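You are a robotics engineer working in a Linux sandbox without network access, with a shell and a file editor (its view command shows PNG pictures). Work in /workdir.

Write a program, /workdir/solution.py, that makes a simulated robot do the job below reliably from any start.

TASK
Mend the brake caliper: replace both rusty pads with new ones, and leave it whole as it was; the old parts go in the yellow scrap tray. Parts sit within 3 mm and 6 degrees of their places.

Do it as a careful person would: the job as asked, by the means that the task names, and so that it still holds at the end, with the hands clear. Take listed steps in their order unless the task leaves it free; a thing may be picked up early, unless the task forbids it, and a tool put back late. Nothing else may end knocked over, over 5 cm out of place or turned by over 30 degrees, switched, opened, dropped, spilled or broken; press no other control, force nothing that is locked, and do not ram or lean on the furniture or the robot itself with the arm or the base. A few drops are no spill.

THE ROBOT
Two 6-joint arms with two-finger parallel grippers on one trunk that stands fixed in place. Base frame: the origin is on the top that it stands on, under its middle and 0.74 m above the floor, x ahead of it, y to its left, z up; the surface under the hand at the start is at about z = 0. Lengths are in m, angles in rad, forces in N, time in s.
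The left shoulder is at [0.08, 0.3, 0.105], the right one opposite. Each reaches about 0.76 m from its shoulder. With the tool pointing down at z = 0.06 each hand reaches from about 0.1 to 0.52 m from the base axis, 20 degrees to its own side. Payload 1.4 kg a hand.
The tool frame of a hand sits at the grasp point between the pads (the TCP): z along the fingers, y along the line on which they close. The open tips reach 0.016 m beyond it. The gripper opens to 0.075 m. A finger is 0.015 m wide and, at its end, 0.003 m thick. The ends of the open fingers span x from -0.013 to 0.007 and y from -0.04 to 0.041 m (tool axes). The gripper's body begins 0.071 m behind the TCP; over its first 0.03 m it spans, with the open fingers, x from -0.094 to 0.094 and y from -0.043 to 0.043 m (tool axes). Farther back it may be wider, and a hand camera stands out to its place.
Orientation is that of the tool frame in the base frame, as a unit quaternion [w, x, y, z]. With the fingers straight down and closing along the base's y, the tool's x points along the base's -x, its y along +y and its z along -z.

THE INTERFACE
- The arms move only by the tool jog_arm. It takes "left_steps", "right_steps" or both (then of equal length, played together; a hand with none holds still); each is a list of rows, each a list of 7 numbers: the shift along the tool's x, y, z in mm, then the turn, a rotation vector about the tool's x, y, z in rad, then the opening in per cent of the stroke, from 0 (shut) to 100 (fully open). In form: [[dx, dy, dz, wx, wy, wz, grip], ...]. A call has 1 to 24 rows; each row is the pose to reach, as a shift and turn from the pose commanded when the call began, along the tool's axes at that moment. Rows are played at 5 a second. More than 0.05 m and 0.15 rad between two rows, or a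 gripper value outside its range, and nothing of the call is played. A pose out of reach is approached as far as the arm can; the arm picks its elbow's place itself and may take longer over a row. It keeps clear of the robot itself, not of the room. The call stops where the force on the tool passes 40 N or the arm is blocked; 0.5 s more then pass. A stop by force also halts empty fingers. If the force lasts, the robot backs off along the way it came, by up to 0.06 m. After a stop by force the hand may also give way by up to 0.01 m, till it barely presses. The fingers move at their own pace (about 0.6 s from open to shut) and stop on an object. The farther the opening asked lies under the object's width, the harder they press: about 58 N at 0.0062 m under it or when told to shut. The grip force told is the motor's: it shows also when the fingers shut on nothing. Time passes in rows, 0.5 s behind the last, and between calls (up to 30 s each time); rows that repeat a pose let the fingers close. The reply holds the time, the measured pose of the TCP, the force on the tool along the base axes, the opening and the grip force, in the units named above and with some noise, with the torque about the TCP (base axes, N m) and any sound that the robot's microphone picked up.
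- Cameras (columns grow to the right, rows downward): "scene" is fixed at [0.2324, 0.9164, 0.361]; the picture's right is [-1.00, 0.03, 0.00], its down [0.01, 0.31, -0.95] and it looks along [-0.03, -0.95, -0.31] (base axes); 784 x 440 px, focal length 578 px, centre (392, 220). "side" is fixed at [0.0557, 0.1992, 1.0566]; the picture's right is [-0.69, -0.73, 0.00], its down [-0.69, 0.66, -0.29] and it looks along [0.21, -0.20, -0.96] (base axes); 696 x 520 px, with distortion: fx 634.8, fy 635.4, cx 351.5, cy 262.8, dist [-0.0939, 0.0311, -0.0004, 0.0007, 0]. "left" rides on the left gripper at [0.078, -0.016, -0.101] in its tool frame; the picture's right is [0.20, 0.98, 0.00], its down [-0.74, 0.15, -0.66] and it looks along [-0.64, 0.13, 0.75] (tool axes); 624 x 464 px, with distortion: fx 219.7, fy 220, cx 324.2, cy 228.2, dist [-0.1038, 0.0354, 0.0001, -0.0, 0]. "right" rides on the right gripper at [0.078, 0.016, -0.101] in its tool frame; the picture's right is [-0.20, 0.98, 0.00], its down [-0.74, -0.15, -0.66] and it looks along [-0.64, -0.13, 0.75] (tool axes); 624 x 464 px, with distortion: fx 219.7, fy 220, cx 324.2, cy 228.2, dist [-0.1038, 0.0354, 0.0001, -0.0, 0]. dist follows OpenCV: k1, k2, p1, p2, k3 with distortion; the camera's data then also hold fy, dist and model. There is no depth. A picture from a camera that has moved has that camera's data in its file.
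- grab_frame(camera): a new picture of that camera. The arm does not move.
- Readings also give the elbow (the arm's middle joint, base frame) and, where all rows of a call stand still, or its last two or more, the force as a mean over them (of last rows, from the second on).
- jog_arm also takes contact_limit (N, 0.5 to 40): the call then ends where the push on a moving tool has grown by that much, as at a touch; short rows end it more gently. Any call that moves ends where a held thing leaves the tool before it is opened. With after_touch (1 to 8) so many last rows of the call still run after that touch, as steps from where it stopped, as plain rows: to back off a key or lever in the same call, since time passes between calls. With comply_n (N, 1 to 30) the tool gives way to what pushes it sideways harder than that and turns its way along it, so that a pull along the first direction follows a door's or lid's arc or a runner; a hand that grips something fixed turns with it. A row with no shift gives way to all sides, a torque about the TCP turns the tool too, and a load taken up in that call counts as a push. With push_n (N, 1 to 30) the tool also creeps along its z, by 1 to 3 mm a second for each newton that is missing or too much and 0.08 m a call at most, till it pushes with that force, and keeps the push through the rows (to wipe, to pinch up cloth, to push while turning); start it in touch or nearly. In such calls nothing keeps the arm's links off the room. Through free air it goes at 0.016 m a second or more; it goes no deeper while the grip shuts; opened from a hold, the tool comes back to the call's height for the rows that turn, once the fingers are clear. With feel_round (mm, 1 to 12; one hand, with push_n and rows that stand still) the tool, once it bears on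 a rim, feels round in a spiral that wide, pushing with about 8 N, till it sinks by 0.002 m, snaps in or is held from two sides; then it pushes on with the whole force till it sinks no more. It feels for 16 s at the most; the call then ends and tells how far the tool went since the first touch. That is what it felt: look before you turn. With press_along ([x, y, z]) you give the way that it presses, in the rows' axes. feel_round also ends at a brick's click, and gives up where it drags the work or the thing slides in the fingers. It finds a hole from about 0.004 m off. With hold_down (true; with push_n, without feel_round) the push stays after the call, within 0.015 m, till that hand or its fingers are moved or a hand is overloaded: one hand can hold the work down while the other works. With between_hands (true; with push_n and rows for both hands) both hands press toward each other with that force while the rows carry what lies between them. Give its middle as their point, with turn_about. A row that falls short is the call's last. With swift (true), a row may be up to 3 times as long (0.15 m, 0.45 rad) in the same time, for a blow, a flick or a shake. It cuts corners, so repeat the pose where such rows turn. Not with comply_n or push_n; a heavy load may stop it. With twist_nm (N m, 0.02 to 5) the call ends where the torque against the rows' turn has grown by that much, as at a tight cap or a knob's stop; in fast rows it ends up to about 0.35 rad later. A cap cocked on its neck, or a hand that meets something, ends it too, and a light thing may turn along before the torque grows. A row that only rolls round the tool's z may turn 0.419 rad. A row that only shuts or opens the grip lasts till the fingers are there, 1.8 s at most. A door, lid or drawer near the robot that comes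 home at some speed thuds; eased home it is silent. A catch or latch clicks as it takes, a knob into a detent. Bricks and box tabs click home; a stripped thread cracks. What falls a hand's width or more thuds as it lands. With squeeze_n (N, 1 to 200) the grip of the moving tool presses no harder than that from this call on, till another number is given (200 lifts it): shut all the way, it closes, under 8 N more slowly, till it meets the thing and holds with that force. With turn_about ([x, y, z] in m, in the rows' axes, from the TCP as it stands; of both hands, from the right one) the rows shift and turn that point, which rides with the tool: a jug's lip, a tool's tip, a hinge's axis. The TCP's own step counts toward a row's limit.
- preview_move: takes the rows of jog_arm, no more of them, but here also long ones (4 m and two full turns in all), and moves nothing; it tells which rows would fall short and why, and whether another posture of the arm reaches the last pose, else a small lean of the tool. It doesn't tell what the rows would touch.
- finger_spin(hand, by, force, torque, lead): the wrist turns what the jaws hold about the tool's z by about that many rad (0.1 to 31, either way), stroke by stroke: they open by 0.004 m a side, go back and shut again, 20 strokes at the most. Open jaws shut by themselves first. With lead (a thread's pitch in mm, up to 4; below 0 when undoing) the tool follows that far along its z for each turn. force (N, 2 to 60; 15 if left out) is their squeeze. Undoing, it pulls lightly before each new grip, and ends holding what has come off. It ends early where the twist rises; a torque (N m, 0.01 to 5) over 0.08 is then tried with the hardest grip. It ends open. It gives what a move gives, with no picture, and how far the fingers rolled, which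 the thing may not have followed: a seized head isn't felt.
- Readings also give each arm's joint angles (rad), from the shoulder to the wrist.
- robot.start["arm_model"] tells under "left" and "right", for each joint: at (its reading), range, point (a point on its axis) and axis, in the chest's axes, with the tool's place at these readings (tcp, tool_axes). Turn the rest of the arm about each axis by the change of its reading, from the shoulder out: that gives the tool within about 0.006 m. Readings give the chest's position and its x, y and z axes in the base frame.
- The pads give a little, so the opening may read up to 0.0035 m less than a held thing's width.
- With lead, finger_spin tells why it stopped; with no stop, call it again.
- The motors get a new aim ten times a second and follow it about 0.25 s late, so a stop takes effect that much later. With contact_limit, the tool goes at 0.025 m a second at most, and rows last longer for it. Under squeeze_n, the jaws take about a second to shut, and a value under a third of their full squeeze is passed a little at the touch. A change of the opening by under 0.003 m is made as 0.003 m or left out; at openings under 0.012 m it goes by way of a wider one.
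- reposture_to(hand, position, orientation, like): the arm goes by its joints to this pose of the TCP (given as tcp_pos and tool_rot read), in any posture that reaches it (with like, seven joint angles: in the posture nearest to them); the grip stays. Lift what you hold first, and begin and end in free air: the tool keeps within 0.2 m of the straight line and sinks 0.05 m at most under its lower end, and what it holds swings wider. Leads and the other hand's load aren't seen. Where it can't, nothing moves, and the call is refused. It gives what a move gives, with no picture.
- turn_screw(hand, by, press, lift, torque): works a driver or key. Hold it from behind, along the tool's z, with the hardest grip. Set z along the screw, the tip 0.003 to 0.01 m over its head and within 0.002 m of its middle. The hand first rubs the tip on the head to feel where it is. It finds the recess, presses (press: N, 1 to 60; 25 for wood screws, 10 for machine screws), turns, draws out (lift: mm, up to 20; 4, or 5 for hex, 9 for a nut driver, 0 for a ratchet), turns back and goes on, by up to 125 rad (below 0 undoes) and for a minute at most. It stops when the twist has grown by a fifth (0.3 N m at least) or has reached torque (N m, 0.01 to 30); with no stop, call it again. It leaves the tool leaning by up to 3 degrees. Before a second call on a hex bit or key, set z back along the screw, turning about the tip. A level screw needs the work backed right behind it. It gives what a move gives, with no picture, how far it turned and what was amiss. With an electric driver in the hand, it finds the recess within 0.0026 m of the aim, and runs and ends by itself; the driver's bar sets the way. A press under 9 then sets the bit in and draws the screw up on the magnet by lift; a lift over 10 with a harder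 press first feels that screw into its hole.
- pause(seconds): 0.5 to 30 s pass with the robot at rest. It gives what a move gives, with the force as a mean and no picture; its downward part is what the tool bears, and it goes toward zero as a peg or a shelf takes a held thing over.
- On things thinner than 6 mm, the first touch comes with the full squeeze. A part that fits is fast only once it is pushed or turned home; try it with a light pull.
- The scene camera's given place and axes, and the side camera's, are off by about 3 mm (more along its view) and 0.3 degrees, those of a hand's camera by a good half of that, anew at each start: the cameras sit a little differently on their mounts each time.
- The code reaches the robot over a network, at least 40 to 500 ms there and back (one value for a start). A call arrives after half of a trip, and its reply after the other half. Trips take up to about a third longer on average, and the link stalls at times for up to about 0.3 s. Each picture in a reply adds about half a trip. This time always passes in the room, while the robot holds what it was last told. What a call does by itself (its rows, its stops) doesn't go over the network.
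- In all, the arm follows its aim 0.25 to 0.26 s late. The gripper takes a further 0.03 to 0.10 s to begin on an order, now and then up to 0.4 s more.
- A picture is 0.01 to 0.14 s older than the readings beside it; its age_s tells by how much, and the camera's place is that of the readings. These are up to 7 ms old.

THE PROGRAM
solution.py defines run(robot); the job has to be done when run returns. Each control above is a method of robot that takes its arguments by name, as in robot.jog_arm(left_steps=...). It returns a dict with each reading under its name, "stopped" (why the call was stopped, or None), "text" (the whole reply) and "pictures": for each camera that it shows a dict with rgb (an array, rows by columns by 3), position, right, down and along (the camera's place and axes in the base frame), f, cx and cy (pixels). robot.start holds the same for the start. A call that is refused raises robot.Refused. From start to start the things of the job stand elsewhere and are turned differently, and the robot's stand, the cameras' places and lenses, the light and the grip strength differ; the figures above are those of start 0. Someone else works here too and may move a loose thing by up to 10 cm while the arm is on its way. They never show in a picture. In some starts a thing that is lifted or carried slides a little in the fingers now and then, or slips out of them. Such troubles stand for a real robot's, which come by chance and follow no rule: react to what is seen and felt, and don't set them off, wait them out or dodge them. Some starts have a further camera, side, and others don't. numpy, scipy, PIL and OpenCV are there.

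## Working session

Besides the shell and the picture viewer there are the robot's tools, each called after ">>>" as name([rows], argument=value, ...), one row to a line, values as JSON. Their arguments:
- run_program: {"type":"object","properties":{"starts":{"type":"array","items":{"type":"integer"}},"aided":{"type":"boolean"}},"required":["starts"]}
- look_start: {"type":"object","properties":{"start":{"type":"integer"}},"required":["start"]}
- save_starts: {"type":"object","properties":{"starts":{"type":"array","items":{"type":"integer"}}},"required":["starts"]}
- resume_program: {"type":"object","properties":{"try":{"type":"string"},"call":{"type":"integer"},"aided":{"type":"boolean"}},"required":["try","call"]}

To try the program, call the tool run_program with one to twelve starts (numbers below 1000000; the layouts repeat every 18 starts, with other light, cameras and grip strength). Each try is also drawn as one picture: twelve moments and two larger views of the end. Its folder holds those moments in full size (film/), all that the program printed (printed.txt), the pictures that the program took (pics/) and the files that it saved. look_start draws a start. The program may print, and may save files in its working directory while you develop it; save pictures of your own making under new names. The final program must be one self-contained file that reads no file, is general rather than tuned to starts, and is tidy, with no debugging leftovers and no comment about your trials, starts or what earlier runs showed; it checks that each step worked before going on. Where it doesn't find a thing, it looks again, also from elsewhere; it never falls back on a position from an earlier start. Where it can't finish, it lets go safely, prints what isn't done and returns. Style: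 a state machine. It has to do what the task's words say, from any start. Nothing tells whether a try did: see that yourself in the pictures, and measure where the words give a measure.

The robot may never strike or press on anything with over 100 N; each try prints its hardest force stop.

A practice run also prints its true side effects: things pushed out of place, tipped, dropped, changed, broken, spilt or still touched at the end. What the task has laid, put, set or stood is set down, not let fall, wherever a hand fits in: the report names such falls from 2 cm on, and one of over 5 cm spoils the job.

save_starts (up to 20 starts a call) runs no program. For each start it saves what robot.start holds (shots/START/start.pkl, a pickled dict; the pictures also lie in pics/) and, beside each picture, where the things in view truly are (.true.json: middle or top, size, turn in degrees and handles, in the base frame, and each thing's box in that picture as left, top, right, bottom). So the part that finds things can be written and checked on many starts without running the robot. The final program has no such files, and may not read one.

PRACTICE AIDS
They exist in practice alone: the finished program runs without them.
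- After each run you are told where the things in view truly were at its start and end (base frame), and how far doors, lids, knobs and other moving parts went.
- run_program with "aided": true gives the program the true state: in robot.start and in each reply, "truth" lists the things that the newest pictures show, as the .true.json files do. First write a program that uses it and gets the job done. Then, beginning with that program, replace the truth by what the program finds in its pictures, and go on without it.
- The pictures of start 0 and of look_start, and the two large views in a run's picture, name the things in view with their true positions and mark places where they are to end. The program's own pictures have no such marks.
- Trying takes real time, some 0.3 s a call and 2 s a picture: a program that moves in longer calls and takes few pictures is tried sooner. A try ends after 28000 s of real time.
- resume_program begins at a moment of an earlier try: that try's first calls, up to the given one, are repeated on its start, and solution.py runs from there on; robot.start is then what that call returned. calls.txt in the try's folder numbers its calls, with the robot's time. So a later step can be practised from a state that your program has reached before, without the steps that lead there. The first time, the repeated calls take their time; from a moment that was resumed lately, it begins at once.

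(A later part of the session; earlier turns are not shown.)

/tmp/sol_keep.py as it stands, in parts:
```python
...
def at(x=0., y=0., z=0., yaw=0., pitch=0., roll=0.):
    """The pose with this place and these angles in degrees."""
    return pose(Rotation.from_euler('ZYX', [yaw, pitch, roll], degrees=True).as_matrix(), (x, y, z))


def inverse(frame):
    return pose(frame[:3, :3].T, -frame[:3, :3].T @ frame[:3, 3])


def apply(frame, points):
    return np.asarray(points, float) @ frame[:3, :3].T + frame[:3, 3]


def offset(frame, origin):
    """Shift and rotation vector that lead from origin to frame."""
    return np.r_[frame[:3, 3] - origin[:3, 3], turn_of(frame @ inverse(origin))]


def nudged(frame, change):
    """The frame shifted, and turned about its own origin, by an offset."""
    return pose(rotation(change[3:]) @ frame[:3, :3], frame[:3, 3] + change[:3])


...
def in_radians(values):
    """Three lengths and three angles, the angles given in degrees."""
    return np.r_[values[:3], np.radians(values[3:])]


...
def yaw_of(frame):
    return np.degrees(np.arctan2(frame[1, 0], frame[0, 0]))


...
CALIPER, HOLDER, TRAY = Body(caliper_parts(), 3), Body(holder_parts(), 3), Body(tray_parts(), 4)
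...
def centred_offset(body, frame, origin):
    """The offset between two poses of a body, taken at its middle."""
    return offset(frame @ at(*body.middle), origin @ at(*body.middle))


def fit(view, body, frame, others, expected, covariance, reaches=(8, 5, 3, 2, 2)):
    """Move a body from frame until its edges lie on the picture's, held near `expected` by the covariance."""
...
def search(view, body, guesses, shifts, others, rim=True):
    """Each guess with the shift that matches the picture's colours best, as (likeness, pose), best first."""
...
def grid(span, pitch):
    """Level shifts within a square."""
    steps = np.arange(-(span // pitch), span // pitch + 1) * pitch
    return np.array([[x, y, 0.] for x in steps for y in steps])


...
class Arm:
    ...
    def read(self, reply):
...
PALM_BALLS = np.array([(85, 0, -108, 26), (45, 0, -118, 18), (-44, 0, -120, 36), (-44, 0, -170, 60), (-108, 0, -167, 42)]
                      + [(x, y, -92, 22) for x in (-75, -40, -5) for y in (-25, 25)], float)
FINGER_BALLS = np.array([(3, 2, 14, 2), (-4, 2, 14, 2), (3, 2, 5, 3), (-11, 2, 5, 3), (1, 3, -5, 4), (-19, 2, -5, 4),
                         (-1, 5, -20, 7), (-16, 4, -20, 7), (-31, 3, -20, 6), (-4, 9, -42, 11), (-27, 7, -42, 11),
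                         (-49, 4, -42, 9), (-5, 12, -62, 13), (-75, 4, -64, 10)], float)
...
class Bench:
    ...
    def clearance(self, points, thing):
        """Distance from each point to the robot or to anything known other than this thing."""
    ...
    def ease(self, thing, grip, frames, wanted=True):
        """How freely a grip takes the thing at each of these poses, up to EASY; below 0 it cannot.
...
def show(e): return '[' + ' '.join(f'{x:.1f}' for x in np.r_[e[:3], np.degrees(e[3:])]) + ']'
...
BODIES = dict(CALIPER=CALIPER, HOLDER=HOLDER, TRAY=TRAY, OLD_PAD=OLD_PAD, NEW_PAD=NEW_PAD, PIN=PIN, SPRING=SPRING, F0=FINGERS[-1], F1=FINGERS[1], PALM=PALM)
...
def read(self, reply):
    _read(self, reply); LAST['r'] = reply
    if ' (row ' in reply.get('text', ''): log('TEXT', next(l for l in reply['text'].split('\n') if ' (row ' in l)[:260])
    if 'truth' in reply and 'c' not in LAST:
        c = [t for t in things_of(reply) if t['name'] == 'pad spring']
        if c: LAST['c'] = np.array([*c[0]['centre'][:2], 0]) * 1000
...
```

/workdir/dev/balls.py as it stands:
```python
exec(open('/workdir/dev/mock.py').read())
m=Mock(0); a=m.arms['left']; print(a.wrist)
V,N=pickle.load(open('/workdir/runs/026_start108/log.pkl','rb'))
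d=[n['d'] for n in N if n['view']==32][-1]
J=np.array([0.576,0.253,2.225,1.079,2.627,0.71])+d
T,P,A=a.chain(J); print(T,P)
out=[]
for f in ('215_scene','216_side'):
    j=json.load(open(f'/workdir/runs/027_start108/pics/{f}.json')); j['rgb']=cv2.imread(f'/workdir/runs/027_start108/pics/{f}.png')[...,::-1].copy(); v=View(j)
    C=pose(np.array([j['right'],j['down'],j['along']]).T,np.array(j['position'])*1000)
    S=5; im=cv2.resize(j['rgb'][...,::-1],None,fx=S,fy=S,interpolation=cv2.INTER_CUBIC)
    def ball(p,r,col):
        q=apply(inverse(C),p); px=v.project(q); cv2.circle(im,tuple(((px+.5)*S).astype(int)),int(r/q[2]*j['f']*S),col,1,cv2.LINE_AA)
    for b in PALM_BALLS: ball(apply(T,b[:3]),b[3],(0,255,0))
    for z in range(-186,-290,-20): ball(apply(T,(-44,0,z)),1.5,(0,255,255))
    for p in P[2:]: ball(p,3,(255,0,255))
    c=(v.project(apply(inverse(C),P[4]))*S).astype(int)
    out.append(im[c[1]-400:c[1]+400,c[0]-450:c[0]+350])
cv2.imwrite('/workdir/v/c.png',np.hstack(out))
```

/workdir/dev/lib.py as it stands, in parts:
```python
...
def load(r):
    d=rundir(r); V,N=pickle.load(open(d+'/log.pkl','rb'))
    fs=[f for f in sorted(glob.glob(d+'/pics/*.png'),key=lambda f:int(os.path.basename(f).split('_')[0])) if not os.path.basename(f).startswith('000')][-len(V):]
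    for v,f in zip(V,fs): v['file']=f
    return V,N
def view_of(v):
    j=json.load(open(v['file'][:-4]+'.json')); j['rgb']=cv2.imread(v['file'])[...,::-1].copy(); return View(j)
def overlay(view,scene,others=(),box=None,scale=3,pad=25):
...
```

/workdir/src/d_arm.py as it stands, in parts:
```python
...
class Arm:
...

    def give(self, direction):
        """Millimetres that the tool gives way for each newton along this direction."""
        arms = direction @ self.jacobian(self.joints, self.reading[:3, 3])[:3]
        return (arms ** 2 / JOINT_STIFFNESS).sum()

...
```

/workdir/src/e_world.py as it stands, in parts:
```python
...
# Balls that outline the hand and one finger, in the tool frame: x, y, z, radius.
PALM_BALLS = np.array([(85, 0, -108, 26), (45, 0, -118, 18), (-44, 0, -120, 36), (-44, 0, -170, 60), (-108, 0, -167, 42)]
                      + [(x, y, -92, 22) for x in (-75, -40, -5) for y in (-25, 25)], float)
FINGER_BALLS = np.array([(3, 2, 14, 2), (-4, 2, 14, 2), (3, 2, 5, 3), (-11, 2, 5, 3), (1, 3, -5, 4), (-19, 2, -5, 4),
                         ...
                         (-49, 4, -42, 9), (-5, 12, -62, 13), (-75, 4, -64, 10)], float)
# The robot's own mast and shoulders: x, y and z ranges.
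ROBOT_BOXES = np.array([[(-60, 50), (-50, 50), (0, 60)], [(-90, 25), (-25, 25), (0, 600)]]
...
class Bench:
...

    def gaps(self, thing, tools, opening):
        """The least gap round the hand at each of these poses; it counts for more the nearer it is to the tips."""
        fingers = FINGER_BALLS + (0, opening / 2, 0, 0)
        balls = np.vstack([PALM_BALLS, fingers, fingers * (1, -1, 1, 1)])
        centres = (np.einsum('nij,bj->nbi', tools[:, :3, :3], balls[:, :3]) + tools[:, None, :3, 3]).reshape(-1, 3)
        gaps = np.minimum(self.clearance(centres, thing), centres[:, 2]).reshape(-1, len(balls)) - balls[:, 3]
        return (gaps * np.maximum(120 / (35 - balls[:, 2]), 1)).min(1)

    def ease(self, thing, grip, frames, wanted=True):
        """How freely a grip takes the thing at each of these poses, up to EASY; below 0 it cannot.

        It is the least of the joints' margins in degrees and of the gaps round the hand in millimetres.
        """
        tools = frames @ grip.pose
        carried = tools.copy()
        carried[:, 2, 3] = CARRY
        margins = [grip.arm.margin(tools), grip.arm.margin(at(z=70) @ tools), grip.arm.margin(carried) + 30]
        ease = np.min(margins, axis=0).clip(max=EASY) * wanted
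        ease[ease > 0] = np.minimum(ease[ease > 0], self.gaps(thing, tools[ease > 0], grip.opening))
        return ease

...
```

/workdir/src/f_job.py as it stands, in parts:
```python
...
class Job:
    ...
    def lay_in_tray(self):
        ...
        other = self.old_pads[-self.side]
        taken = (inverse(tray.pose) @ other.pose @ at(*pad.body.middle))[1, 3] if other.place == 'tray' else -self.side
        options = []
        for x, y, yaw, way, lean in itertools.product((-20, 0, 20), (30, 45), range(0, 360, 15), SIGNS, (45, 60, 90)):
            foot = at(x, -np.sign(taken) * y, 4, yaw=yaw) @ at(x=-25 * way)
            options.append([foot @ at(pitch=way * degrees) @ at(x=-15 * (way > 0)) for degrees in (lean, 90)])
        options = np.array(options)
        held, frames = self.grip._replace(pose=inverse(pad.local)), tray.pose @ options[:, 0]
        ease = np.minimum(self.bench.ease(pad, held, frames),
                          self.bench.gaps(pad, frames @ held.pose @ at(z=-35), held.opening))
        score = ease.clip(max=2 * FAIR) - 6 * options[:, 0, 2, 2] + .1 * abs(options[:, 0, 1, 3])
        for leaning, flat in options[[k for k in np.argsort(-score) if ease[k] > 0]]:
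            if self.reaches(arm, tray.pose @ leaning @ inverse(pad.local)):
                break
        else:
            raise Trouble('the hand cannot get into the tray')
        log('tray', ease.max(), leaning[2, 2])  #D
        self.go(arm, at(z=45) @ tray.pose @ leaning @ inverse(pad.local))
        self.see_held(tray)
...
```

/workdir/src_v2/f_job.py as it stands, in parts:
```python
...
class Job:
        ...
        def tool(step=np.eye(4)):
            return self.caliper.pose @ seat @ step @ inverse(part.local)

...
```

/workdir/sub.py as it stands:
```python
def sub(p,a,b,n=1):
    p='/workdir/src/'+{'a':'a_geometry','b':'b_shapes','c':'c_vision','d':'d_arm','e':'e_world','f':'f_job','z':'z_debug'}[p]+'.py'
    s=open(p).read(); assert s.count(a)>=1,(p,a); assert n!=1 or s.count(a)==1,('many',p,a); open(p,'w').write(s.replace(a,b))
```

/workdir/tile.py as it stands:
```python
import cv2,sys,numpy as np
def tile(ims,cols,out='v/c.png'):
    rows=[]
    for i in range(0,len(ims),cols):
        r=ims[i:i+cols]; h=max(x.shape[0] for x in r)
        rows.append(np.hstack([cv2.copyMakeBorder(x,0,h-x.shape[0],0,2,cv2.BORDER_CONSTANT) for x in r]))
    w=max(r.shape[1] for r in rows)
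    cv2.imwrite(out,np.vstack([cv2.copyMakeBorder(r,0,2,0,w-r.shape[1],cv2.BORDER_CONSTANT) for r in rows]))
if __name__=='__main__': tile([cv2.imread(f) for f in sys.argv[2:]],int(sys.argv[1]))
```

View /workdir/v/c.png

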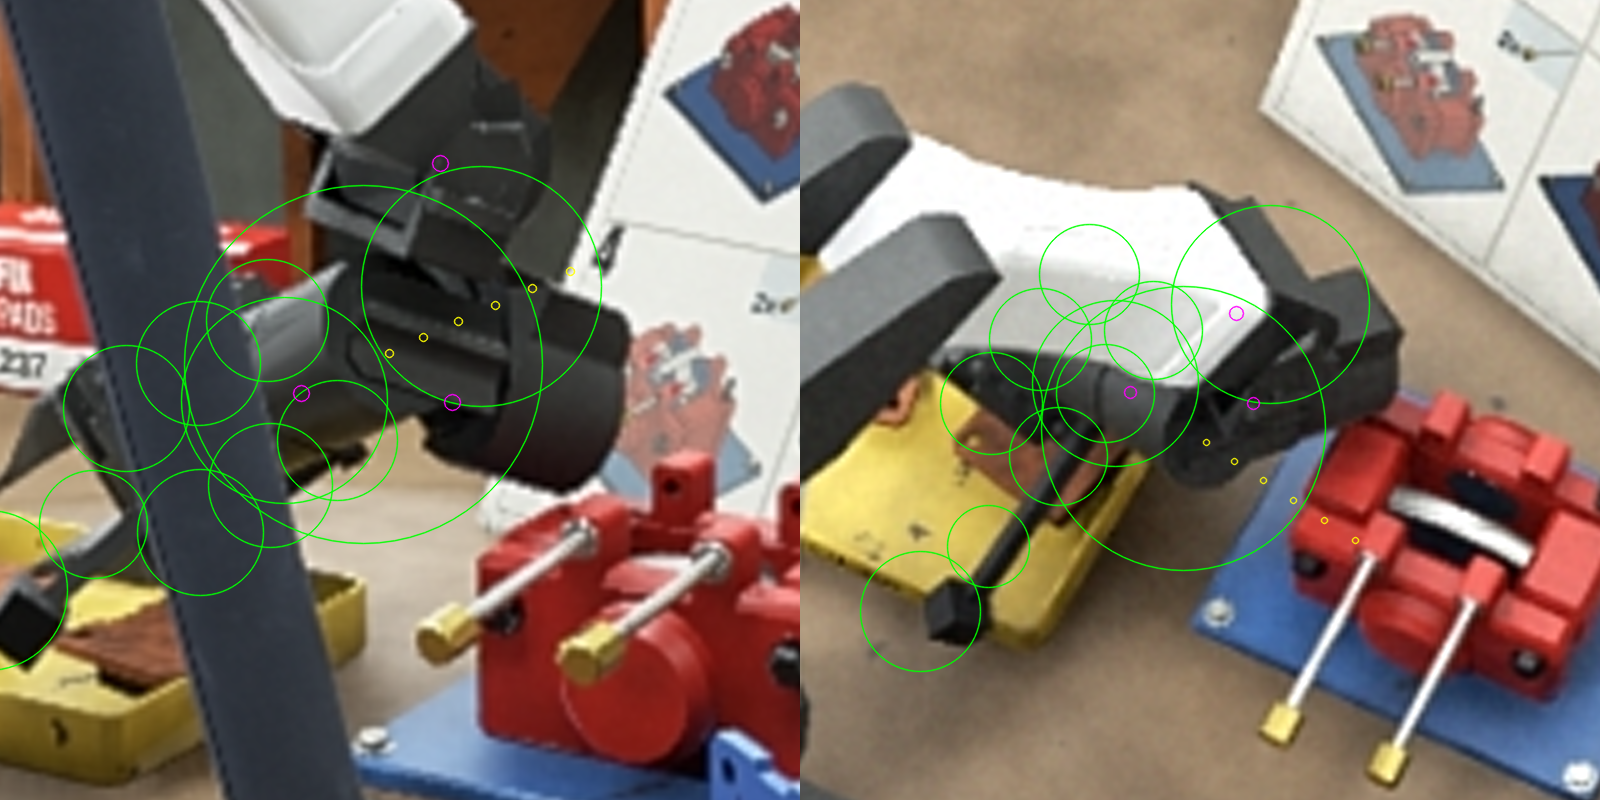

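```bash
cd /workdir && python - <<'E'
from sub import sub
sub('d','''    def give(self, direction):''','''    def wrist_motors(self, tools):
        """Middles of the two motors above the hand, which do not roll with the tool."""
        wrist = tools[:, :3, :3] @ self.wrist + tools[:, :3, 3]
        across = np.cross((0, 0, 1), wrist - self.pivots[0])
        outward = np.cross(tools[:, :3, 2], across)
        ways = np.stack([outward, np.cross(outward, across)], 1)
        return wrist[:, None] + 68 * ways / np.linalg.norm(ways, axis=2, keepdims=True)

    def give(self, direction):''')
sub('e','''PALM_BALLS = np.array([(85, 0, -108, 26), (45, 0, -118, 18), (-44, 0, -120, 36), (-44, 0, -170, 60), (-108, 0, -167, 42)]
''','''PALM_BALLS = np.array([(85, 0, -108, 26), (45, 0, -118, 18), (-44, 0, -120, 36), (-44, 0, -170, 55)]
''')
sub('e','''# The robot's own mast''','''MOTOR_RADIUS = 48
# The robot's own mast''')
sub('e','''    def gaps(self, thing, tools, opening):
        """The least gap round the hand at each of these poses; it counts for more the nearer it is to the tips."""
        fingers = FINGER_BALLS + (0, opening / 2, 0, 0)
        balls = np.vstack([PALM_BALLS, fingers, fingers * (1, -1, 1, 1)])
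        centres = (np.einsum('nij,bj->nbi', tools[:, :3, :3], balls[:, :3]) + tools[:, None, :3, 3]).reshape(-1, 3)
        gaps = np.minimum(self.clearance(centres, thing), centres[:, 2]).reshape(-1, len(balls)) - balls[:, 3]
        return (gaps * np.maximum(120 / (35 - balls[:, 2]), 1)).min(1)
''','''    def gaps(self, thing, grip, tools):
        """The least gap round the hand at each of these poses; it counts for more the nearer it is to the tips."""
        def room(centres):
            return np.minimum(self.clearance(centres.reshape(-1, 3), thing).reshape(centres.shape[:2]), centres[..., 2])

        fingers = FINGER_BALLS + (0, grip.opening / 2, 0, 0)
        balls = np.vstack([PALM_BALLS, fingers, fingers * (1, -1, 1, 1)])
        hand = room(np.einsum('nij,bj->nbi', tools[:, :3, :3], balls[:, :3]) + tools[:, None, :3, 3]) - balls[:, 3]
        motors = room(grip.arm.wrist_motors(tools)) - MOTOR_RADIUS
        return np.hstack([hand * np.maximum(120 / (35 - balls[:, 2]), 1), motors]).min(1)
''')
sub('e','self.gaps(thing, tools[ease > 0], grip.opening)','self.gaps(thing, grip, tools[ease > 0])')
sub('f','''        ease = np.minimum(self.bench.ease(pad, held, frames),
                          self.bench.gaps(pad, frames @ held.pose @ at(z=-35), held.opening))
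''','''        ease = np.minimum(self.bench.ease(pad, held, frames),
                          self.bench.gaps(pad, held, frames @ held.pose @ at(z=-35)))
''')
E
sed -i 's/    for z in range(-186.*/    for p in a.wrist_motors(T[None])[0]: ball(p,MOTOR_RADIUS,(0,255,255))/' dev/balls.py; python dev/balls.py; grep -n -E "^==|^stopover|^spot|^bare|preview" runs/026_start101/out.txt | sed -n 20,60p | cut -c1-200
```

```text
[ -44.02   -0.04 -166.24]
[[ -0.94  -0.14   0.3  280.46]
 [  0.2    0.48   0.85 315.23]
 [ -0.27   0.86  -0.43  53.36]
 [  0.     0.     0.     1.  ]] [[ 59.8  300.    64.  ]
 [ 76.67 289.26 104.9 ]
 [132.56 253.6  360.48]
 [299.   147.67 203.23]
 [302.23 145.72 119.42]
 [282.7  194.91 121.23]]
218:spot [170. 115.] 105.0 1.0
220:bare 0.85 0.99
228:== take new pad 1 282.9
229:stopover right 14.68 25.0 0 17.36 37.65
234:== regroup new pad 1 299.9
235:== look_for new pad 1 301.6
267:== take new pad 1 313.5
268:stopover right 12.31 25.0 0 17.58 37.71
275:== regroup new pad 1 347.6
276:== take new pad 1 348.6
277:stopover right 3.38 25.0 0 20.32 39.74
287:== set_down new pad 1 362.5
288:spot [155. 130.] 165.0 1.0
291:bare 0.78 0.96
299:== take new pad 1 377.7
306:== seat_pad new pad 1 403.9
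336:== take spring 0 434.5
343:== seat_spring spring 0 447.3
361:== take pin -1 468.9
367:== press_pin pin -1 476.6
396:== take pin 1 504.9
402:== press_pin pin 1 513.8
427:== withdraw pin 1 538.7
428:== report pin 1 544.3
```

View /workdir/v/c.png

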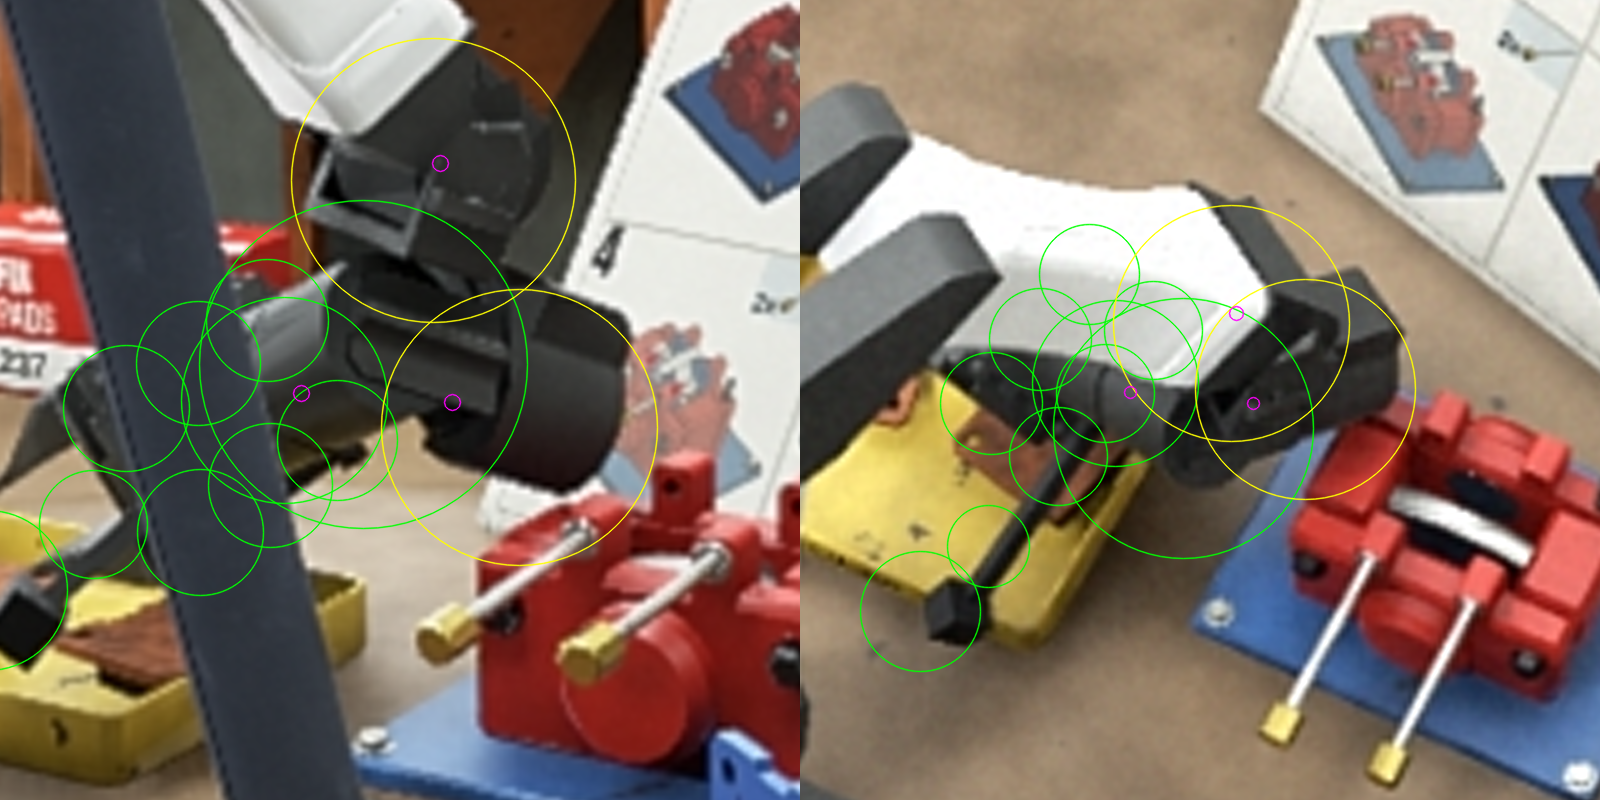

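```bash
cd /workdir && sed -n 203,229p runs/026_start101/out.txt | cut -c1-170; grep -h -E "^stopover|^spot" runs/026_start10[0-8]/out.txt | cut -c1-100 | paste - - | head -40; cat ov.py; python ov.py 026_start101 3 2 n80 n81 n83 n88 n91 n96
```

```text
  #38 n70 caliper q0.69 n487 l0.85 [-0.5 -0.0 -0.1 0.0 0.1 0.0] 
  #38 n71 new pad q0.89 n194 l0.80 [0.3 0.1 -0.0 0.0 0.1 0.1] 
fitted [0.3 0.1 -0.0 -0.0 0.2 0.1] []
== take new pad 1 251.0
stopover left 23.63 11.06 1 10.11 24.56
  #39 n72 holder q0.81 n449 l0.82 [-0.2 -1.4 2.0 -0.3 0.1 -0.5] 
  #39 n73 new pad q0.93 n269 l0.83 [-0.0 -0.2 -0.0 -0.1 0.2 0.2] 
  #40 n74 holder q0.84 n470 l0.88 [0.5 0.1 0.8 -0.1 0.0 0.1] 
  #40 n75 new pad q0.83 n215 l0.86 [0.0 0.1 0.0 -0.0 -0.0 -0.1] 
  #41 n76 holder q0.88 n457 l0.89 [-1.0 -0.4 0.4 -0.0 0.1 -0.0] 
  #41 n77 new pad q0.86 n201 l0.83 [0.0 -0.0 0.0 0.0 -0.0 -0.1] 
grasp new pad 4.8 [0.3 -0.2 -0.1 -0.0 -0.0 -0.2]
  #42 n78 new pad q0.77 n144 l0.91 [-0.2 0.2 0.2 0.1 0.2 -0.1] 
    in hand [0.1 0.1 -0.2 0.1 0.2 0.1] 4.8
== set_down new pad 1 266.0
spot [170. 115.] 105.0 1.0
  #43 n79 new pad q0.74 n148 l0.90 [0.0 0.1 0.1 0.1 -0.1 -0.0] 
bare 0.85 0.99
  lower 28 [-0.2 0.2 29.3 0.0 0.1 0.2] [-1.1, -0.6, -0.8]
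  lower 16 [0.9 -0.5 16.6 0.0 0.2 0.2] [0.4, 0.4, -1.3]
  lower 4 [-0.8 -0.2 4.4 0.0 0.1 0.1] [-0.2, 0.1, -1.1]
  lower 2 [-0.7 -0.4 1.8 0.0 0.1 0.1] [0.0, 0.1, -1.8]
  lower -1 [-0.0 0.0 0.9 0.2 0.2 0.0] [-0.7, 0.0, 6.8]
  lower -3 [0.2 0.4 0.5 0.2 0.1 0.1] [-1.7, -1.2, 15.2]
  #44 n80 new pad q0.80 n243 l0.78 [1.2 0.9 0.4 0.1 0.0 -0.1] 
== take new pad 1 282.9
stopover right 14.68 25.0 0 17.36 37.65
stopover left 25 16.33 0 16.04 24.89	spot [290. -80.] 45.0 1.0
stopover right 17.74 12.37 0 12.37 19.89	spot [ 245. -155.] -120.0 1.0
stopover left 25 18.21 0 16.69 50.0	spot [140. -35.] 15.0 1.0
stopover left 23.63 11.06 1 10.11 24.56	spot [170. 115.] 105.0 1.0
stopover right 14.68 25.0 0 17.36 37.65	stopover right 12.31 25.0 0 17.58 37.71
stopover right 3.38 25.0 0 20.32 39.74	spot [155. 130.] 165.0 1.0
stopover left 25 18.21 0 15.28 50.14	spot [125. 100.] 60.0 1.0
stopover right 17.25 13.93 0 13.93 23.01	spot [ 200. -125.] -105.0 1.0
stopover left 25 18.21 0 18.21 46.9	spot [200. 190.] 105.0 1.0
stopover right 22.48 23.21 0 16.28 38.04	spot [380. -80.] -120.0 1.0
stopover left 25 18.21 0 18.21 52.47	spot [185. 130.] 45.0 1.0
stopover left 17.26 25.0 0 18.22 87.79	spot [ 200. -110.] 75.0 1.0
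stopover right 10.58 22.1 0 16.26 87.79	spot [ 200. -110.] -105.0 1.0
stopover left 25 18.21 0 16.79 53.74	spot [185.  70.] 90.0 1.0
stopover right 25.0 20.51 0 15.54 20.51	spot [380. -20.] -75.0 1.0
stopover left 25 18.21 0 16.25 53.43	spot [185.  85.] 135.0 1.0
stopover right 11.1 25.0 0 17.7 120.33	spot [230. -95.] -105.0 1.0
stopover left 25 18.21 0 18.21 51.64	spot [140.  70.] 45.0 1.0
stopover left 11.6 25.0 0 14.94 38.05	spot [ 155. -125.] 75.0 1.0
stopover right 9.54 11.87 0 11.16 35.19	spot [ 155. -110.] -105.0 1.0
stopover left 25 18.21 0 18.21 50.14	spot [125. 100.] 60.0 1.0
stopover right 21.04 18.34 0 15.49 19.61	spot [ 305. -125.] -120.0 1.0
# ov.py RUN COLS SCALE n3 n5 v7 ...  (nK: note overlay, eK: with expected too, vK: plain view)
exec(open('/workdir/dev/lib.py').read())
V,N=load(sys.argv[1]); ims=[]; sc=int(sys.argv[3])
for a in sys.argv[4:]:
    k=int(a[1:])
    if a[0]=='v': im=cv2.imread(V[k]['file']); im=cv2.resize(im[:330,60:560],None,fx=sc,fy=sc,interpolation=cv2.INTER_CUBIC)
    else:
        n=N[k]; B=BODIES[n['body']]
        im=overlay(view_of(V[n['view']]),[(B,n['pose'])]+([(B,n['expected'])] if a[0]=='e' else []),[(BODIES[b],T) for b,T in n['others'] if b],scale=sc).copy()
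    cv2.putText(im,a,(3,14),0,.5,(255,255,255),2); ims.append(im)
tile(ims,int(sys.argv[2]))
```

View /workdir/v/c.png

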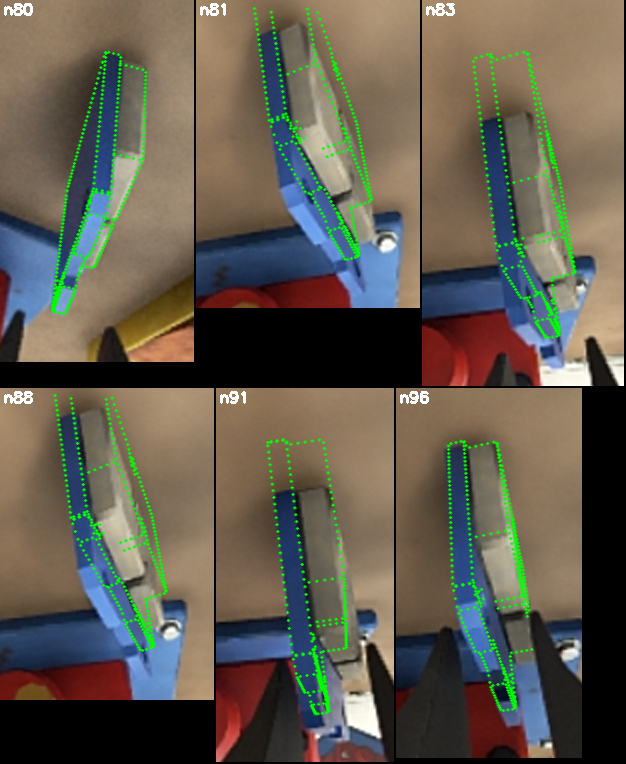

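```bash
cd /workdir && cat > dev/t1.py <<'E'
exec(open('/workdir/dev/lib.py').read())
V,N=load(sys.argv[1]); ims=[]
for k in map(int,sys.argv[2:]):
    n=N[k]; view=view_of(V[n['view']]); B=BODIES[n['body']]; others=[(BODIES[b],T) for b,T in n['others'] if b]; cam=n['camera']; E=n['expected']; W=cam@E
    print('note',k,'expected',W[:3,3],yaw_of(W),'d',np.degrees(n['d']))
    to=inverse(cam); centre=at(*apply(W,B.middle)); span=35
    R=np.kron(np.eye(2),E[:3,:3]); cov=R@np.diag(in_radians((15,15,6,3,4,11))**2)@R.T
    G=[to@centre@at(z=z*span,yaw=yaw)@inverse(centre)@W for yaw in (-14,-7,0,7,14) for z in (-.5,-.25,0,.25,.5)]
    F=search(view,B,G,grid(span,span/10)@to[:3,:3].T,others)
    R=[]
    for s,f in [(0,E)]+F[:10]:
        r=fit(view,B,f,others,E,cov,(10,7,5,3,2,2)); R.append(r)
        print('  ',round(s,2),show(centred_offset(B,cam@f,W)),'->',round(r.quality,2),r.count,show(centred_offset(B,cam@r.pose,W)))
    r=max(R,key=lambda r:r.quality); ims.append(overlay(view,[(B,r.pose),(B,E)],others,scale=3).copy())
tile(ims,4)
E
python dev/t1.py 026_start101 81 88 92
```

```text
note 81 expected [172.86 109.07  -0.01] 104.91069389933652 d [ 0.14 -1.3  -0.1  -1.42 -0.67 -0.5 ]
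   0 [0.0 0.0 0.0 0.0 0.0 0.0] -> 0.07 64 [2.6 -1.3 0.4 -0.1 -0.0 -2.2]
   0.81 [7.0 -24.5 -8.8 -0.0 -0.0 -14.0] -> 0.5 83 [-0.8 -15.6 -0.0 -1.3 -0.1 3.3]
   0.8 [10.5 -14.0 8.7 0.0 0.0 7.0] -> 0.42 137 [15.1 -15.1 3.0 -2.1 -0.4 5.7]
   0.8 [7.0 -24.5 -17.5 -0.0 -0.0 -14.0] -> 0.49 77 [-1.7 -15.4 0.3 -0.7 -0.0 3.4]
   0.79 [14.0 -14.0 -0.0 0.0 0.0 7.0] -> 0.45 74 [2.6 -15.5 -0.4 -2.2 0.2 4.6]
   0.79 [3.5 -14.0 17.5 0.0 0.0 7.0] -> 0.4 137 [15.0 -15.1 3.2 -2.0 -0.4 5.6]
   0.78 [7.0 -17.5 8.7 0.0 0.0 -0.0] -> 0.4 105 [5.0 -18.4 0.9 -2.2 -0.3 -1.1]
   0.77 [7.0 -24.5 -0.0 -0.0 -0.0 -14.0] -> 0.51 78 [-1.6 -15.4 0.3 -0.7 -0.0 3.4]
   0.77 [7.0 -17.5 -8.8 0.0 0.0 -0.0] -> 0.49 85 [-0.7 -15.6 -0.1 -1.3 -0.1 3.4]
   0.77 [7.0 -21.0 -8.8 -0.0 -0.0 -7.0] -> 0.44 74 [-3.2 -15.3 0.5 -0.0 -0.1 3.1]
   0.77 [14.0 -10.5 8.7 0.0 0.0 14.0] -> 0.39 84 [8.7 -15.7 2.5 -2.6 0.1 4.5]
note 88 expected [174.03 107.92  -0.03] 105.36246029141745 d [ 0.39 -1.11 -0.16 -1.91 -0.24  1.03]
   0 [0.0 0.0 0.0 0.0 0.0 0.0] -> 0.26 92 [1.3 1.3 0.8 0.8 -0.3 1.0]
   0.84 [7.0 -7.0 8.7 -0.0 0.0 7.0] -> 0.41 104 [-2.4 -9.4 1.2 -1.1 -0.3 1.9]
   0.84 [10.5 -7.0 -0.0 -0.0 0.0 7.0] -> 0.52 83 [1.5 -7.8 0.8 -1.5 -0.1 5.0]
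   0.83 [7.0 -17.5 -8.8 0.0 -0.0 -14.0] -> 0.41 106 [-3.3 -9.5 0.9 -1.1 -0.3 1.6]
   0.81 [7.0 -10.5 -8.8 0.0 -0.0 -0.0] -> 0.42 101 [-2.5 -9.3 1.1 -1.0 -0.2 1.9]
   0.79 [7.0 -17.5 -17.5 0.0 -0.0 -14.0] -> 0.49 87 [1.3 -8.8 0.2 -1.3 -0.0 3.0]
   0.79 [3.5 -7.0 17.5 -0.0 0.0 7.0] -> 0.49 148 [14.6 -7.9 1.7 -1.5 -0.3 4.4]
   0.79 [7.0 -10.5 -0.0 0.0 -0.0 -0.0] -> 0.47 86 [1.5 -8.8 0.2 -1.4 -0.1 3.1]
   0.79 [3.5 -10.5 8.7 0.0 -0.0 -0.0] -> 0.44 103 [-0.2 -9.3 -0.0 -1.4 -0.2 2.2]
   0.79 [17.5 -7.0 -8.8 -0.0 0.0 7.0] -> 0.52 83 [1.5 -7.8 0.8 -1.5 -0.1 5.0]
   0.79 [7.0 -17.5 -0.0 0.0 -0.0 -14.0] -> 0.43 102 [-2.4 -9.3 1.1 -1.0 -0.2 2.0]
note 92 expected [177.93 103.32  -0.  ] 102.18796990657178 d [ 0.59 -1.08 -0.11 -2.26 -0.05  1.82]
   0 [0.0 0.0 0.0 0.0 0.0 0.0] -> 0.44 110 [-1.9 -0.3 -0.3 -1.7 -0.4 -0.1]
   0.82 [7.0 -7.0 8.7 -0.0 0.0 7.0] -> 0.53 196 [9.5 -9.8 1.1 1.0 0.6 -0.2]
   0.82 [-0.0 -7.0 17.5 0.0 0.0 0.0] -> 0.55 200 [9.4 -9.8 1.2 1.0 0.6 -0.2]
   0.81 [10.5 -7.0 -0.0 -0.0 0.0 7.0] -> 0.49 99 [8.9 -7.7 1.0 0.8 0.9 3.7]
   0.81 [3.5 -7.0 17.5 -0.0 0.0 7.0] -> 0.53 198 [9.5 -9.8 1.1 1.0 0.6 -0.2]
   0.78 [-0.0 -7.0 8.7 0.0 0.0 0.0] -> 0.5 127 [0.2 -7.5 0.1 0.6 -0.3 1.6]
   0.78 [14.0 -7.0 -8.8 -0.0 0.0 7.0] -> 0.47 104 [8.2 -6.7 1.4 0.6 0.6 5.6]
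   0.77 [7.0 -10.5 -0.0 0.0 0.0 0.0] -> 0.43 104 [4.1 -7.0 1.2 0.7 0.2 3.7]
   0.75 [-7.0 -10.5 17.5 0.0 -0.0 -7.0] -> 0.51 119 [0.8 -7.4 0.1 0.7 -0.2 2.0]
   0.75 [10.5 -7.0 -8.8 0.0 0.0 0.0] -> 0.52 118 [0.9 -7.3 0.1 0.7 -0.2 2.0]
   0.74 [3.5 -3.5 17.5 -0.0 0.0 14.0] -> 0.53 194 [9.5 -9.8 1.1 1.0 0.6 -0.2]
```

View /workdir/v/c.png

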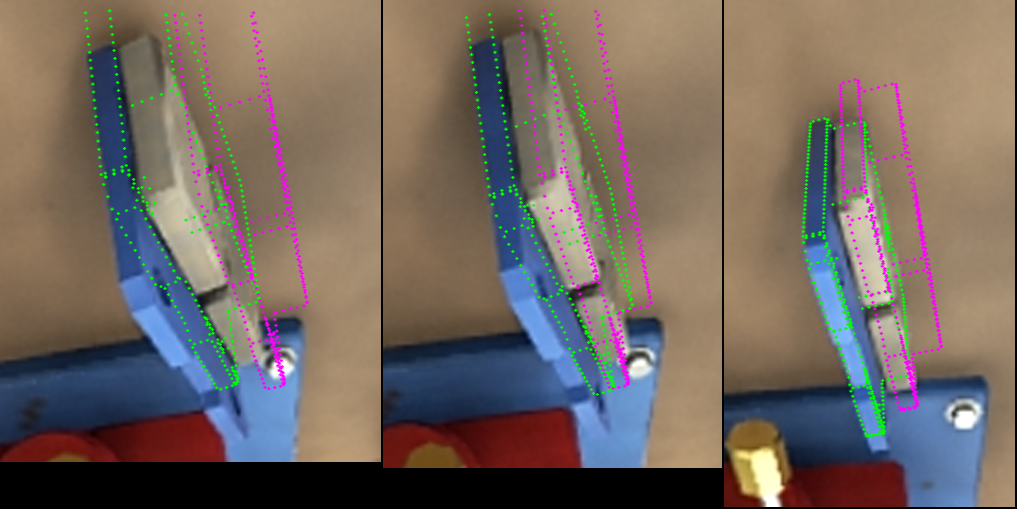

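```bash
cd /workdir && cat > dev/t2.py <<'E'
exec(open('/workdir/dev/lib.py').read())
V,N=load(sys.argv[1]); ims=[]; rng=np.random.default_rng(0)
for k in map(int,sys.argv[2:]):
    n=N[k]; view=view_of(V[n['view']]); B=BODIES[n['body']]; others=[(BODIES[b],T) for b,T in n['others'] if b]; cam=n['camera']; E=n['expected']; W=cam@E
    to=inverse(cam); cov=np.diag(in_radians((25,25,25,6,6,6))**2)
    R=[]
    for i in range(150):
        s=to@nudged(W@at(*B.middle),in_radians(rng.normal(size=6)*(7,4,6,2,2,4)+(15,-12,5,0,0,0)))@at(*-B.middle)
        R.append(fit(view,B,s,others,E,cov,(10,7,5,3,2,2)))
    R.sort(key=lambda r:-r.count)
    for r in R[:3]: print(k,round(r.quality,2),r.count,show(centred_offset(B,cam@r.pose,W)))
    C=next(T for b,T in others if b is CALIPER); oo=[o for o in others if o[0] is not CALIPER]+[(B,R[0].pose)]
    Q=[fit(view,CALIPER,at(*rng.normal(size=3)*10)@C,oo,C,cov,(10,7,5,3,2,2)) for i in range(30)]; Q.sort(key=lambda r:-r.count)
    for r in Q[:3]: print('  cal',round(r.quality,2),r.count,show(offset(cam@r.pose,cam@C)))
    ims.append(overlay(view,[(B,R[0].pose),(CALIPER,Q[0].pose),(CALIPER,C)],[o for o in others if o[0] is not CALIPER],scale=2).copy())
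tile(ims,3)
E
python dev/t2.py 026_start101 81 88 92; grep -n -E "^  #[0-9] |calibrate" runs/026_start101/out.txt | head -20
```

```text
81 0.6 203 [8.6 -15.2 12.3 -2.9 0.8 4.5]
81 0.6 203 [8.3 -15.2 12.4 -2.9 0.9 4.5]
81 0.6 203 [8.3 -15.2 12.4 -2.9 0.9 4.5]
  cal 0.69 709 [13.9 -4.6 11.1 -2.4 1.0 4.9]
  cal 0.68 708 [14.5 -4.6 10.9 -2.3 0.8 4.9]
  cal 0.69 707 [14.0 -4.7 11.0 -2.4 1.1 5.0]
88 0.53 215 [6.9 -8.8 12.3 -1.6 1.0 2.4]
88 0.53 212 [8.7 -8.6 11.4 -1.5 0.3 2.7]
88 0.54 211 [8.8 -8.6 11.3 -1.5 0.3 2.6]
  cal 0.74 764 [12.3 -1.0 10.6 -1.2 0.7 3.8]
  cal 0.7 738 [13.0 -0.9 10.4 -1.1 0.5 3.8]
  cal 0.67 733 [13.9 -0.6 9.7 -0.9 0.4 3.9]
92 0.58 233 [5.0 -8.9 12.2 0.4 0.9 0.1]
92 0.58 232 [5.0 -8.9 12.2 0.4 0.9 0.1]
92 0.57 232 [5.0 -8.9 12.2 0.4 0.9 0.1]
  cal 0.75 650 [12.4 2.1 8.6 -0.2 1.0 3.0]
  cal 0.75 649 [12.4 2.1 8.6 -0.2 1.0 3.0]
  cal 0.75 648 [12.3 2.1 8.7 -0.2 1.0 3.1]
2:calibrate left 0.91 [ 1.25 -1.07 -0.36]
3:calibrate right 0.9 [-1.13  0.76  2.28]
9:  #2 n0 caliper q0.80 n805 l0.89 [-0.4 5.4 3.2 -1.2 0.5 8.2] 
10:  #3 n1 caliper q0.81 n583 l0.94 [-11.1 0.2 0.2 -0.4 0.1 -0.0] 
17:  #3 n2 tray q0.84 n332 l0.98 [3.9 -3.5 -1.5 -0.3 0.1 -0.8] 
24:  #4 n3 holder q0.73 n498 l0.53 [3.0 0.1 -8.4 -2.2 2.0 -7.9] 
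26:  #5 n4 caliper q0.66 n613 l0.88 [1.5 -1.3 2.7 -0.3 -0.1 -0.0] 
27:  #5 n5 pin q0.61 n121 l0.73 [0.4 -0.1 -0.0 0.0 -0.3 0.6] 
28:  #6 n6 caliper q0.64 n525 l0.94 [0.1 -0.3 0.8 -0.1 0.0 0.1] BAD
29:  #6 n7 caliper q0.62 n518 l0.93 [0.2 -0.2 0.8 -0.1 -0.0 0.2] 
30:  #6 n8 pin q0.65 n96 l0.64 [0.1 -0.1 -0.0 0.0 -0.0 0.0] 
53:  #7 n9 pin q0.72 n112 l0.78 [-0.4 0.1 -0.6 -0.1 -1.8 0.4] 
55:  #7 n10 caliper q0.78 n608 l0.89 [-1.0 -2.0 0.9 -0.2 -0.1 -0.3] 
57:  #8 n11 caliper q0.87 n734 l0.90 [0.7 -0.5 1.0 -0.1 -0.1 0.0] 
58:  #8 n12 pin q0.67 n241 l0.81 [-0.4 0.4 0.5 -0.0 0.2 -0.0] 
61:  #9 n13 caliper q0.75 n657 l0.89 [-0.3 -0.0 -0.0 -0.0 0.0 0.0] 
62:  #9 n14 pin q0.71 n137 l0.76 [0.8 -0.1 0.0 0.0 -0.3 0.3] 
```

View /workdir/v/c.png

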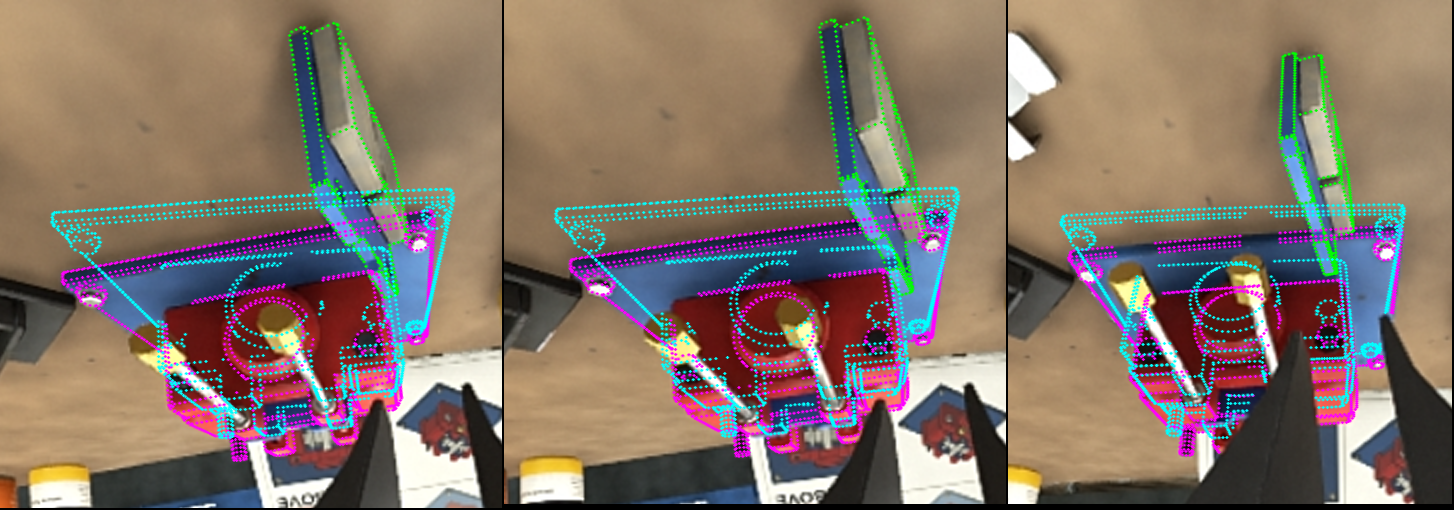

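```bash
cd /workdir && grep -E "^spring|^fitted|^released" runs/026_start10*/out.txt | cut -c1-120 | sed 's/runs.026_//; s/.out.txt:/ /' | awk '{k=$1; $1=""; a[k]=a[k] " |" $0} END{for(k in a) print k a[k]}' | sort | sed 's/\[\]//g'; grep -h -E "^spring" runs/01[78]*/out.txt runs/02[0-5]*/out.txt | cut -c1-120
```

```text
start100 | released 73.21  | released 72.68  | fitted [0.2 0.1 -0.0 -0.0 0.6 0.1]  | fitted [0.0 0.1 -0.0 -0.1 0.3 -0.5]  | spring [0.8 0.7 -0.4 0.1 -0.4 0.3]  | released 2.02  | released 1.75 
start101 | released 71.17  | released 72.39  | fitted [0.3 0.1 -0.0 -0.0 0.2 0.1]  | fitted [0.2 0.1 -0.0 -0.0 0.2 0.2]  | spring [0.7 1.7 -0.3 0.6 -0.2 -0.2]  | released 1.42  | released 1.78 
start102 | released 70.0  | released 71.37  | fitted [0.1 -0.0 0.0 -0.0 0.4 0.4]  | fitted [0.3 0.0 -0.0 -0.0 0.2 -0.1]  | spring [-0.0 0.7 -0.3 -0.0 0.0 0.7]  | released 2.26  | released 1.98 
start103 | released 74.12  | released 70.7  | fitted [0.2 0.1 -0.0 -0.0 0.1 -0.1]  | fitted [0.3 -0.2 0.0 0.0 0.3 0.2]  | spring [-0.1 0.4 -0.2 0.3 -0.1 0.1]  | released 2.15  | released 1.39 
start104 | released 69.93  | released 69.13  | fitted [0.1 0.1 -0.0 -0.0 0.2 -0.3]  | fitted [0.1 -0.1 0.0 -0.0 0.1 0.3]  | spring [0.9 0.8 -0.2 -0.1 -0.6 0.1]  | released 2.17  | released 0.05 
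start105 | released 73.36  | released 70.9  | fitted [0.1 0.0 0.0 -0.0 -0.5 -0.3]  | fitted [0.3 0.0 -0.0 -0.0 0.2 0.2]  | spring [0.4 1.3 -0.2 0.4 -0.2 -0.3]  | released 1.92  | released 2.05 
start106 | released 70.8  | released 72.24  | fitted [0.3 0.0 0.0 -0.0 0.2 0.1]  | fitted [0.0 -0.0 0.0 -0.0 0.3 -0.2]  | spring [0.7 1.2 -0.2 -0.1 -0.1 0.4]  | released 0.79  | released 0.94 
start107 | released 74.1  | released 71.17  | fitted [0.1 0.0 -0.0 -0.0 0.1 -0.0]  | fitted [0.2 0.1 -0.0 -0.0 0.2 -0.0]  | spring [0.5 -0.3 -0.6 -0.4 -0.4 -0.0]  | released 2.1  | released 1.87 
start108 | released 71.48  | released 72.06  | fitted [0.0 0.1 -0.0 -0.0 -0.2 -0.3]  | fitted [0.3 0.1 -0.0 -0.0 0.2 0.1]  | spring [-0.5 -0.0 -0.3 -0.1 0.0 -0.1]  | released 2.55  | released 1.6 
spring [1.1 0.9 -0.1 -0.3 -0.6 -0.2] [([1, 1, 87], -90.0, 0)]
spring [0.3 -1.8 -0.2 -0.7 0.1 0.0] [([0, -2, 87], -90.0, 0)]
spring [0.1 -0.1 -0.1 -0.2 0.3 0.2] [([0, 0, 87], -90.0, 0)]
spring [0.6 0.7 -0.2 0.0 -0.3 -0.1] [([1, 1, 87], -90.0, 0)]
spring [1.1 -0.2 -0.3 0.1 -0.6 -0.5] [([1, 0, 87], -91.0, 0)]
spring [1.2 0.5 -0.2 -0.1 -0.6 0.1] [([1, 0, 87], -90.0, 0)]
spring [-0.2 0.8 -0.3 1.5 -0.0 0.3] [([0, 1, 87], -90.0, 0)]
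spring [0.2 0.3 -0.2 0.6 -0.2 -0.2] [([0, 0, 87], -90.0, 0)]
spring [1.4 0.7 -0.2 0.5 -0.3 -0.9] [([2, 0, 87], -91.0, 0)]
spring [0.0 0.6 -0.3 0.7 -0.4 1.7] [([0, 1, 87], -88.0, 0)]
spring [0.4 1.4 -0.2 0.6 -0.3 0.5] [([1, 1, 87], -90.0, 0)]
spring [0.5 -0.5 -0.4 -0.2 0.2 -0.3] [([0, 0, 87], -90.0, 0)]
spring [0.6 -1.1 -0.1 0.0 -0.0 -0.0] [([1, -1, 87], -90.0, 0)]
spring [1.5 0.6 -0.1 0.1 -0.3 -0.4] [([2, 1, 87], -90.0, 0)]
spring [0.5 -0.2 0.0 -0.2 -0.4 -0.1] [([1, 0, 87], -90.0, 0)]
spring [0.3 0.2 -0.4 -0.3 -0.4 0.2] [([0, 0, 87], -90.0, 0)]
spring [0.1 0.4 -0.3 -0.1 -0.1 0.0] [([0, 0, 87], -90.0, 0)]
spring [1.3 0.8 -0.1 0.1 -0.5 0.2] [([1, 1, 87], -90.0, 0)]
```

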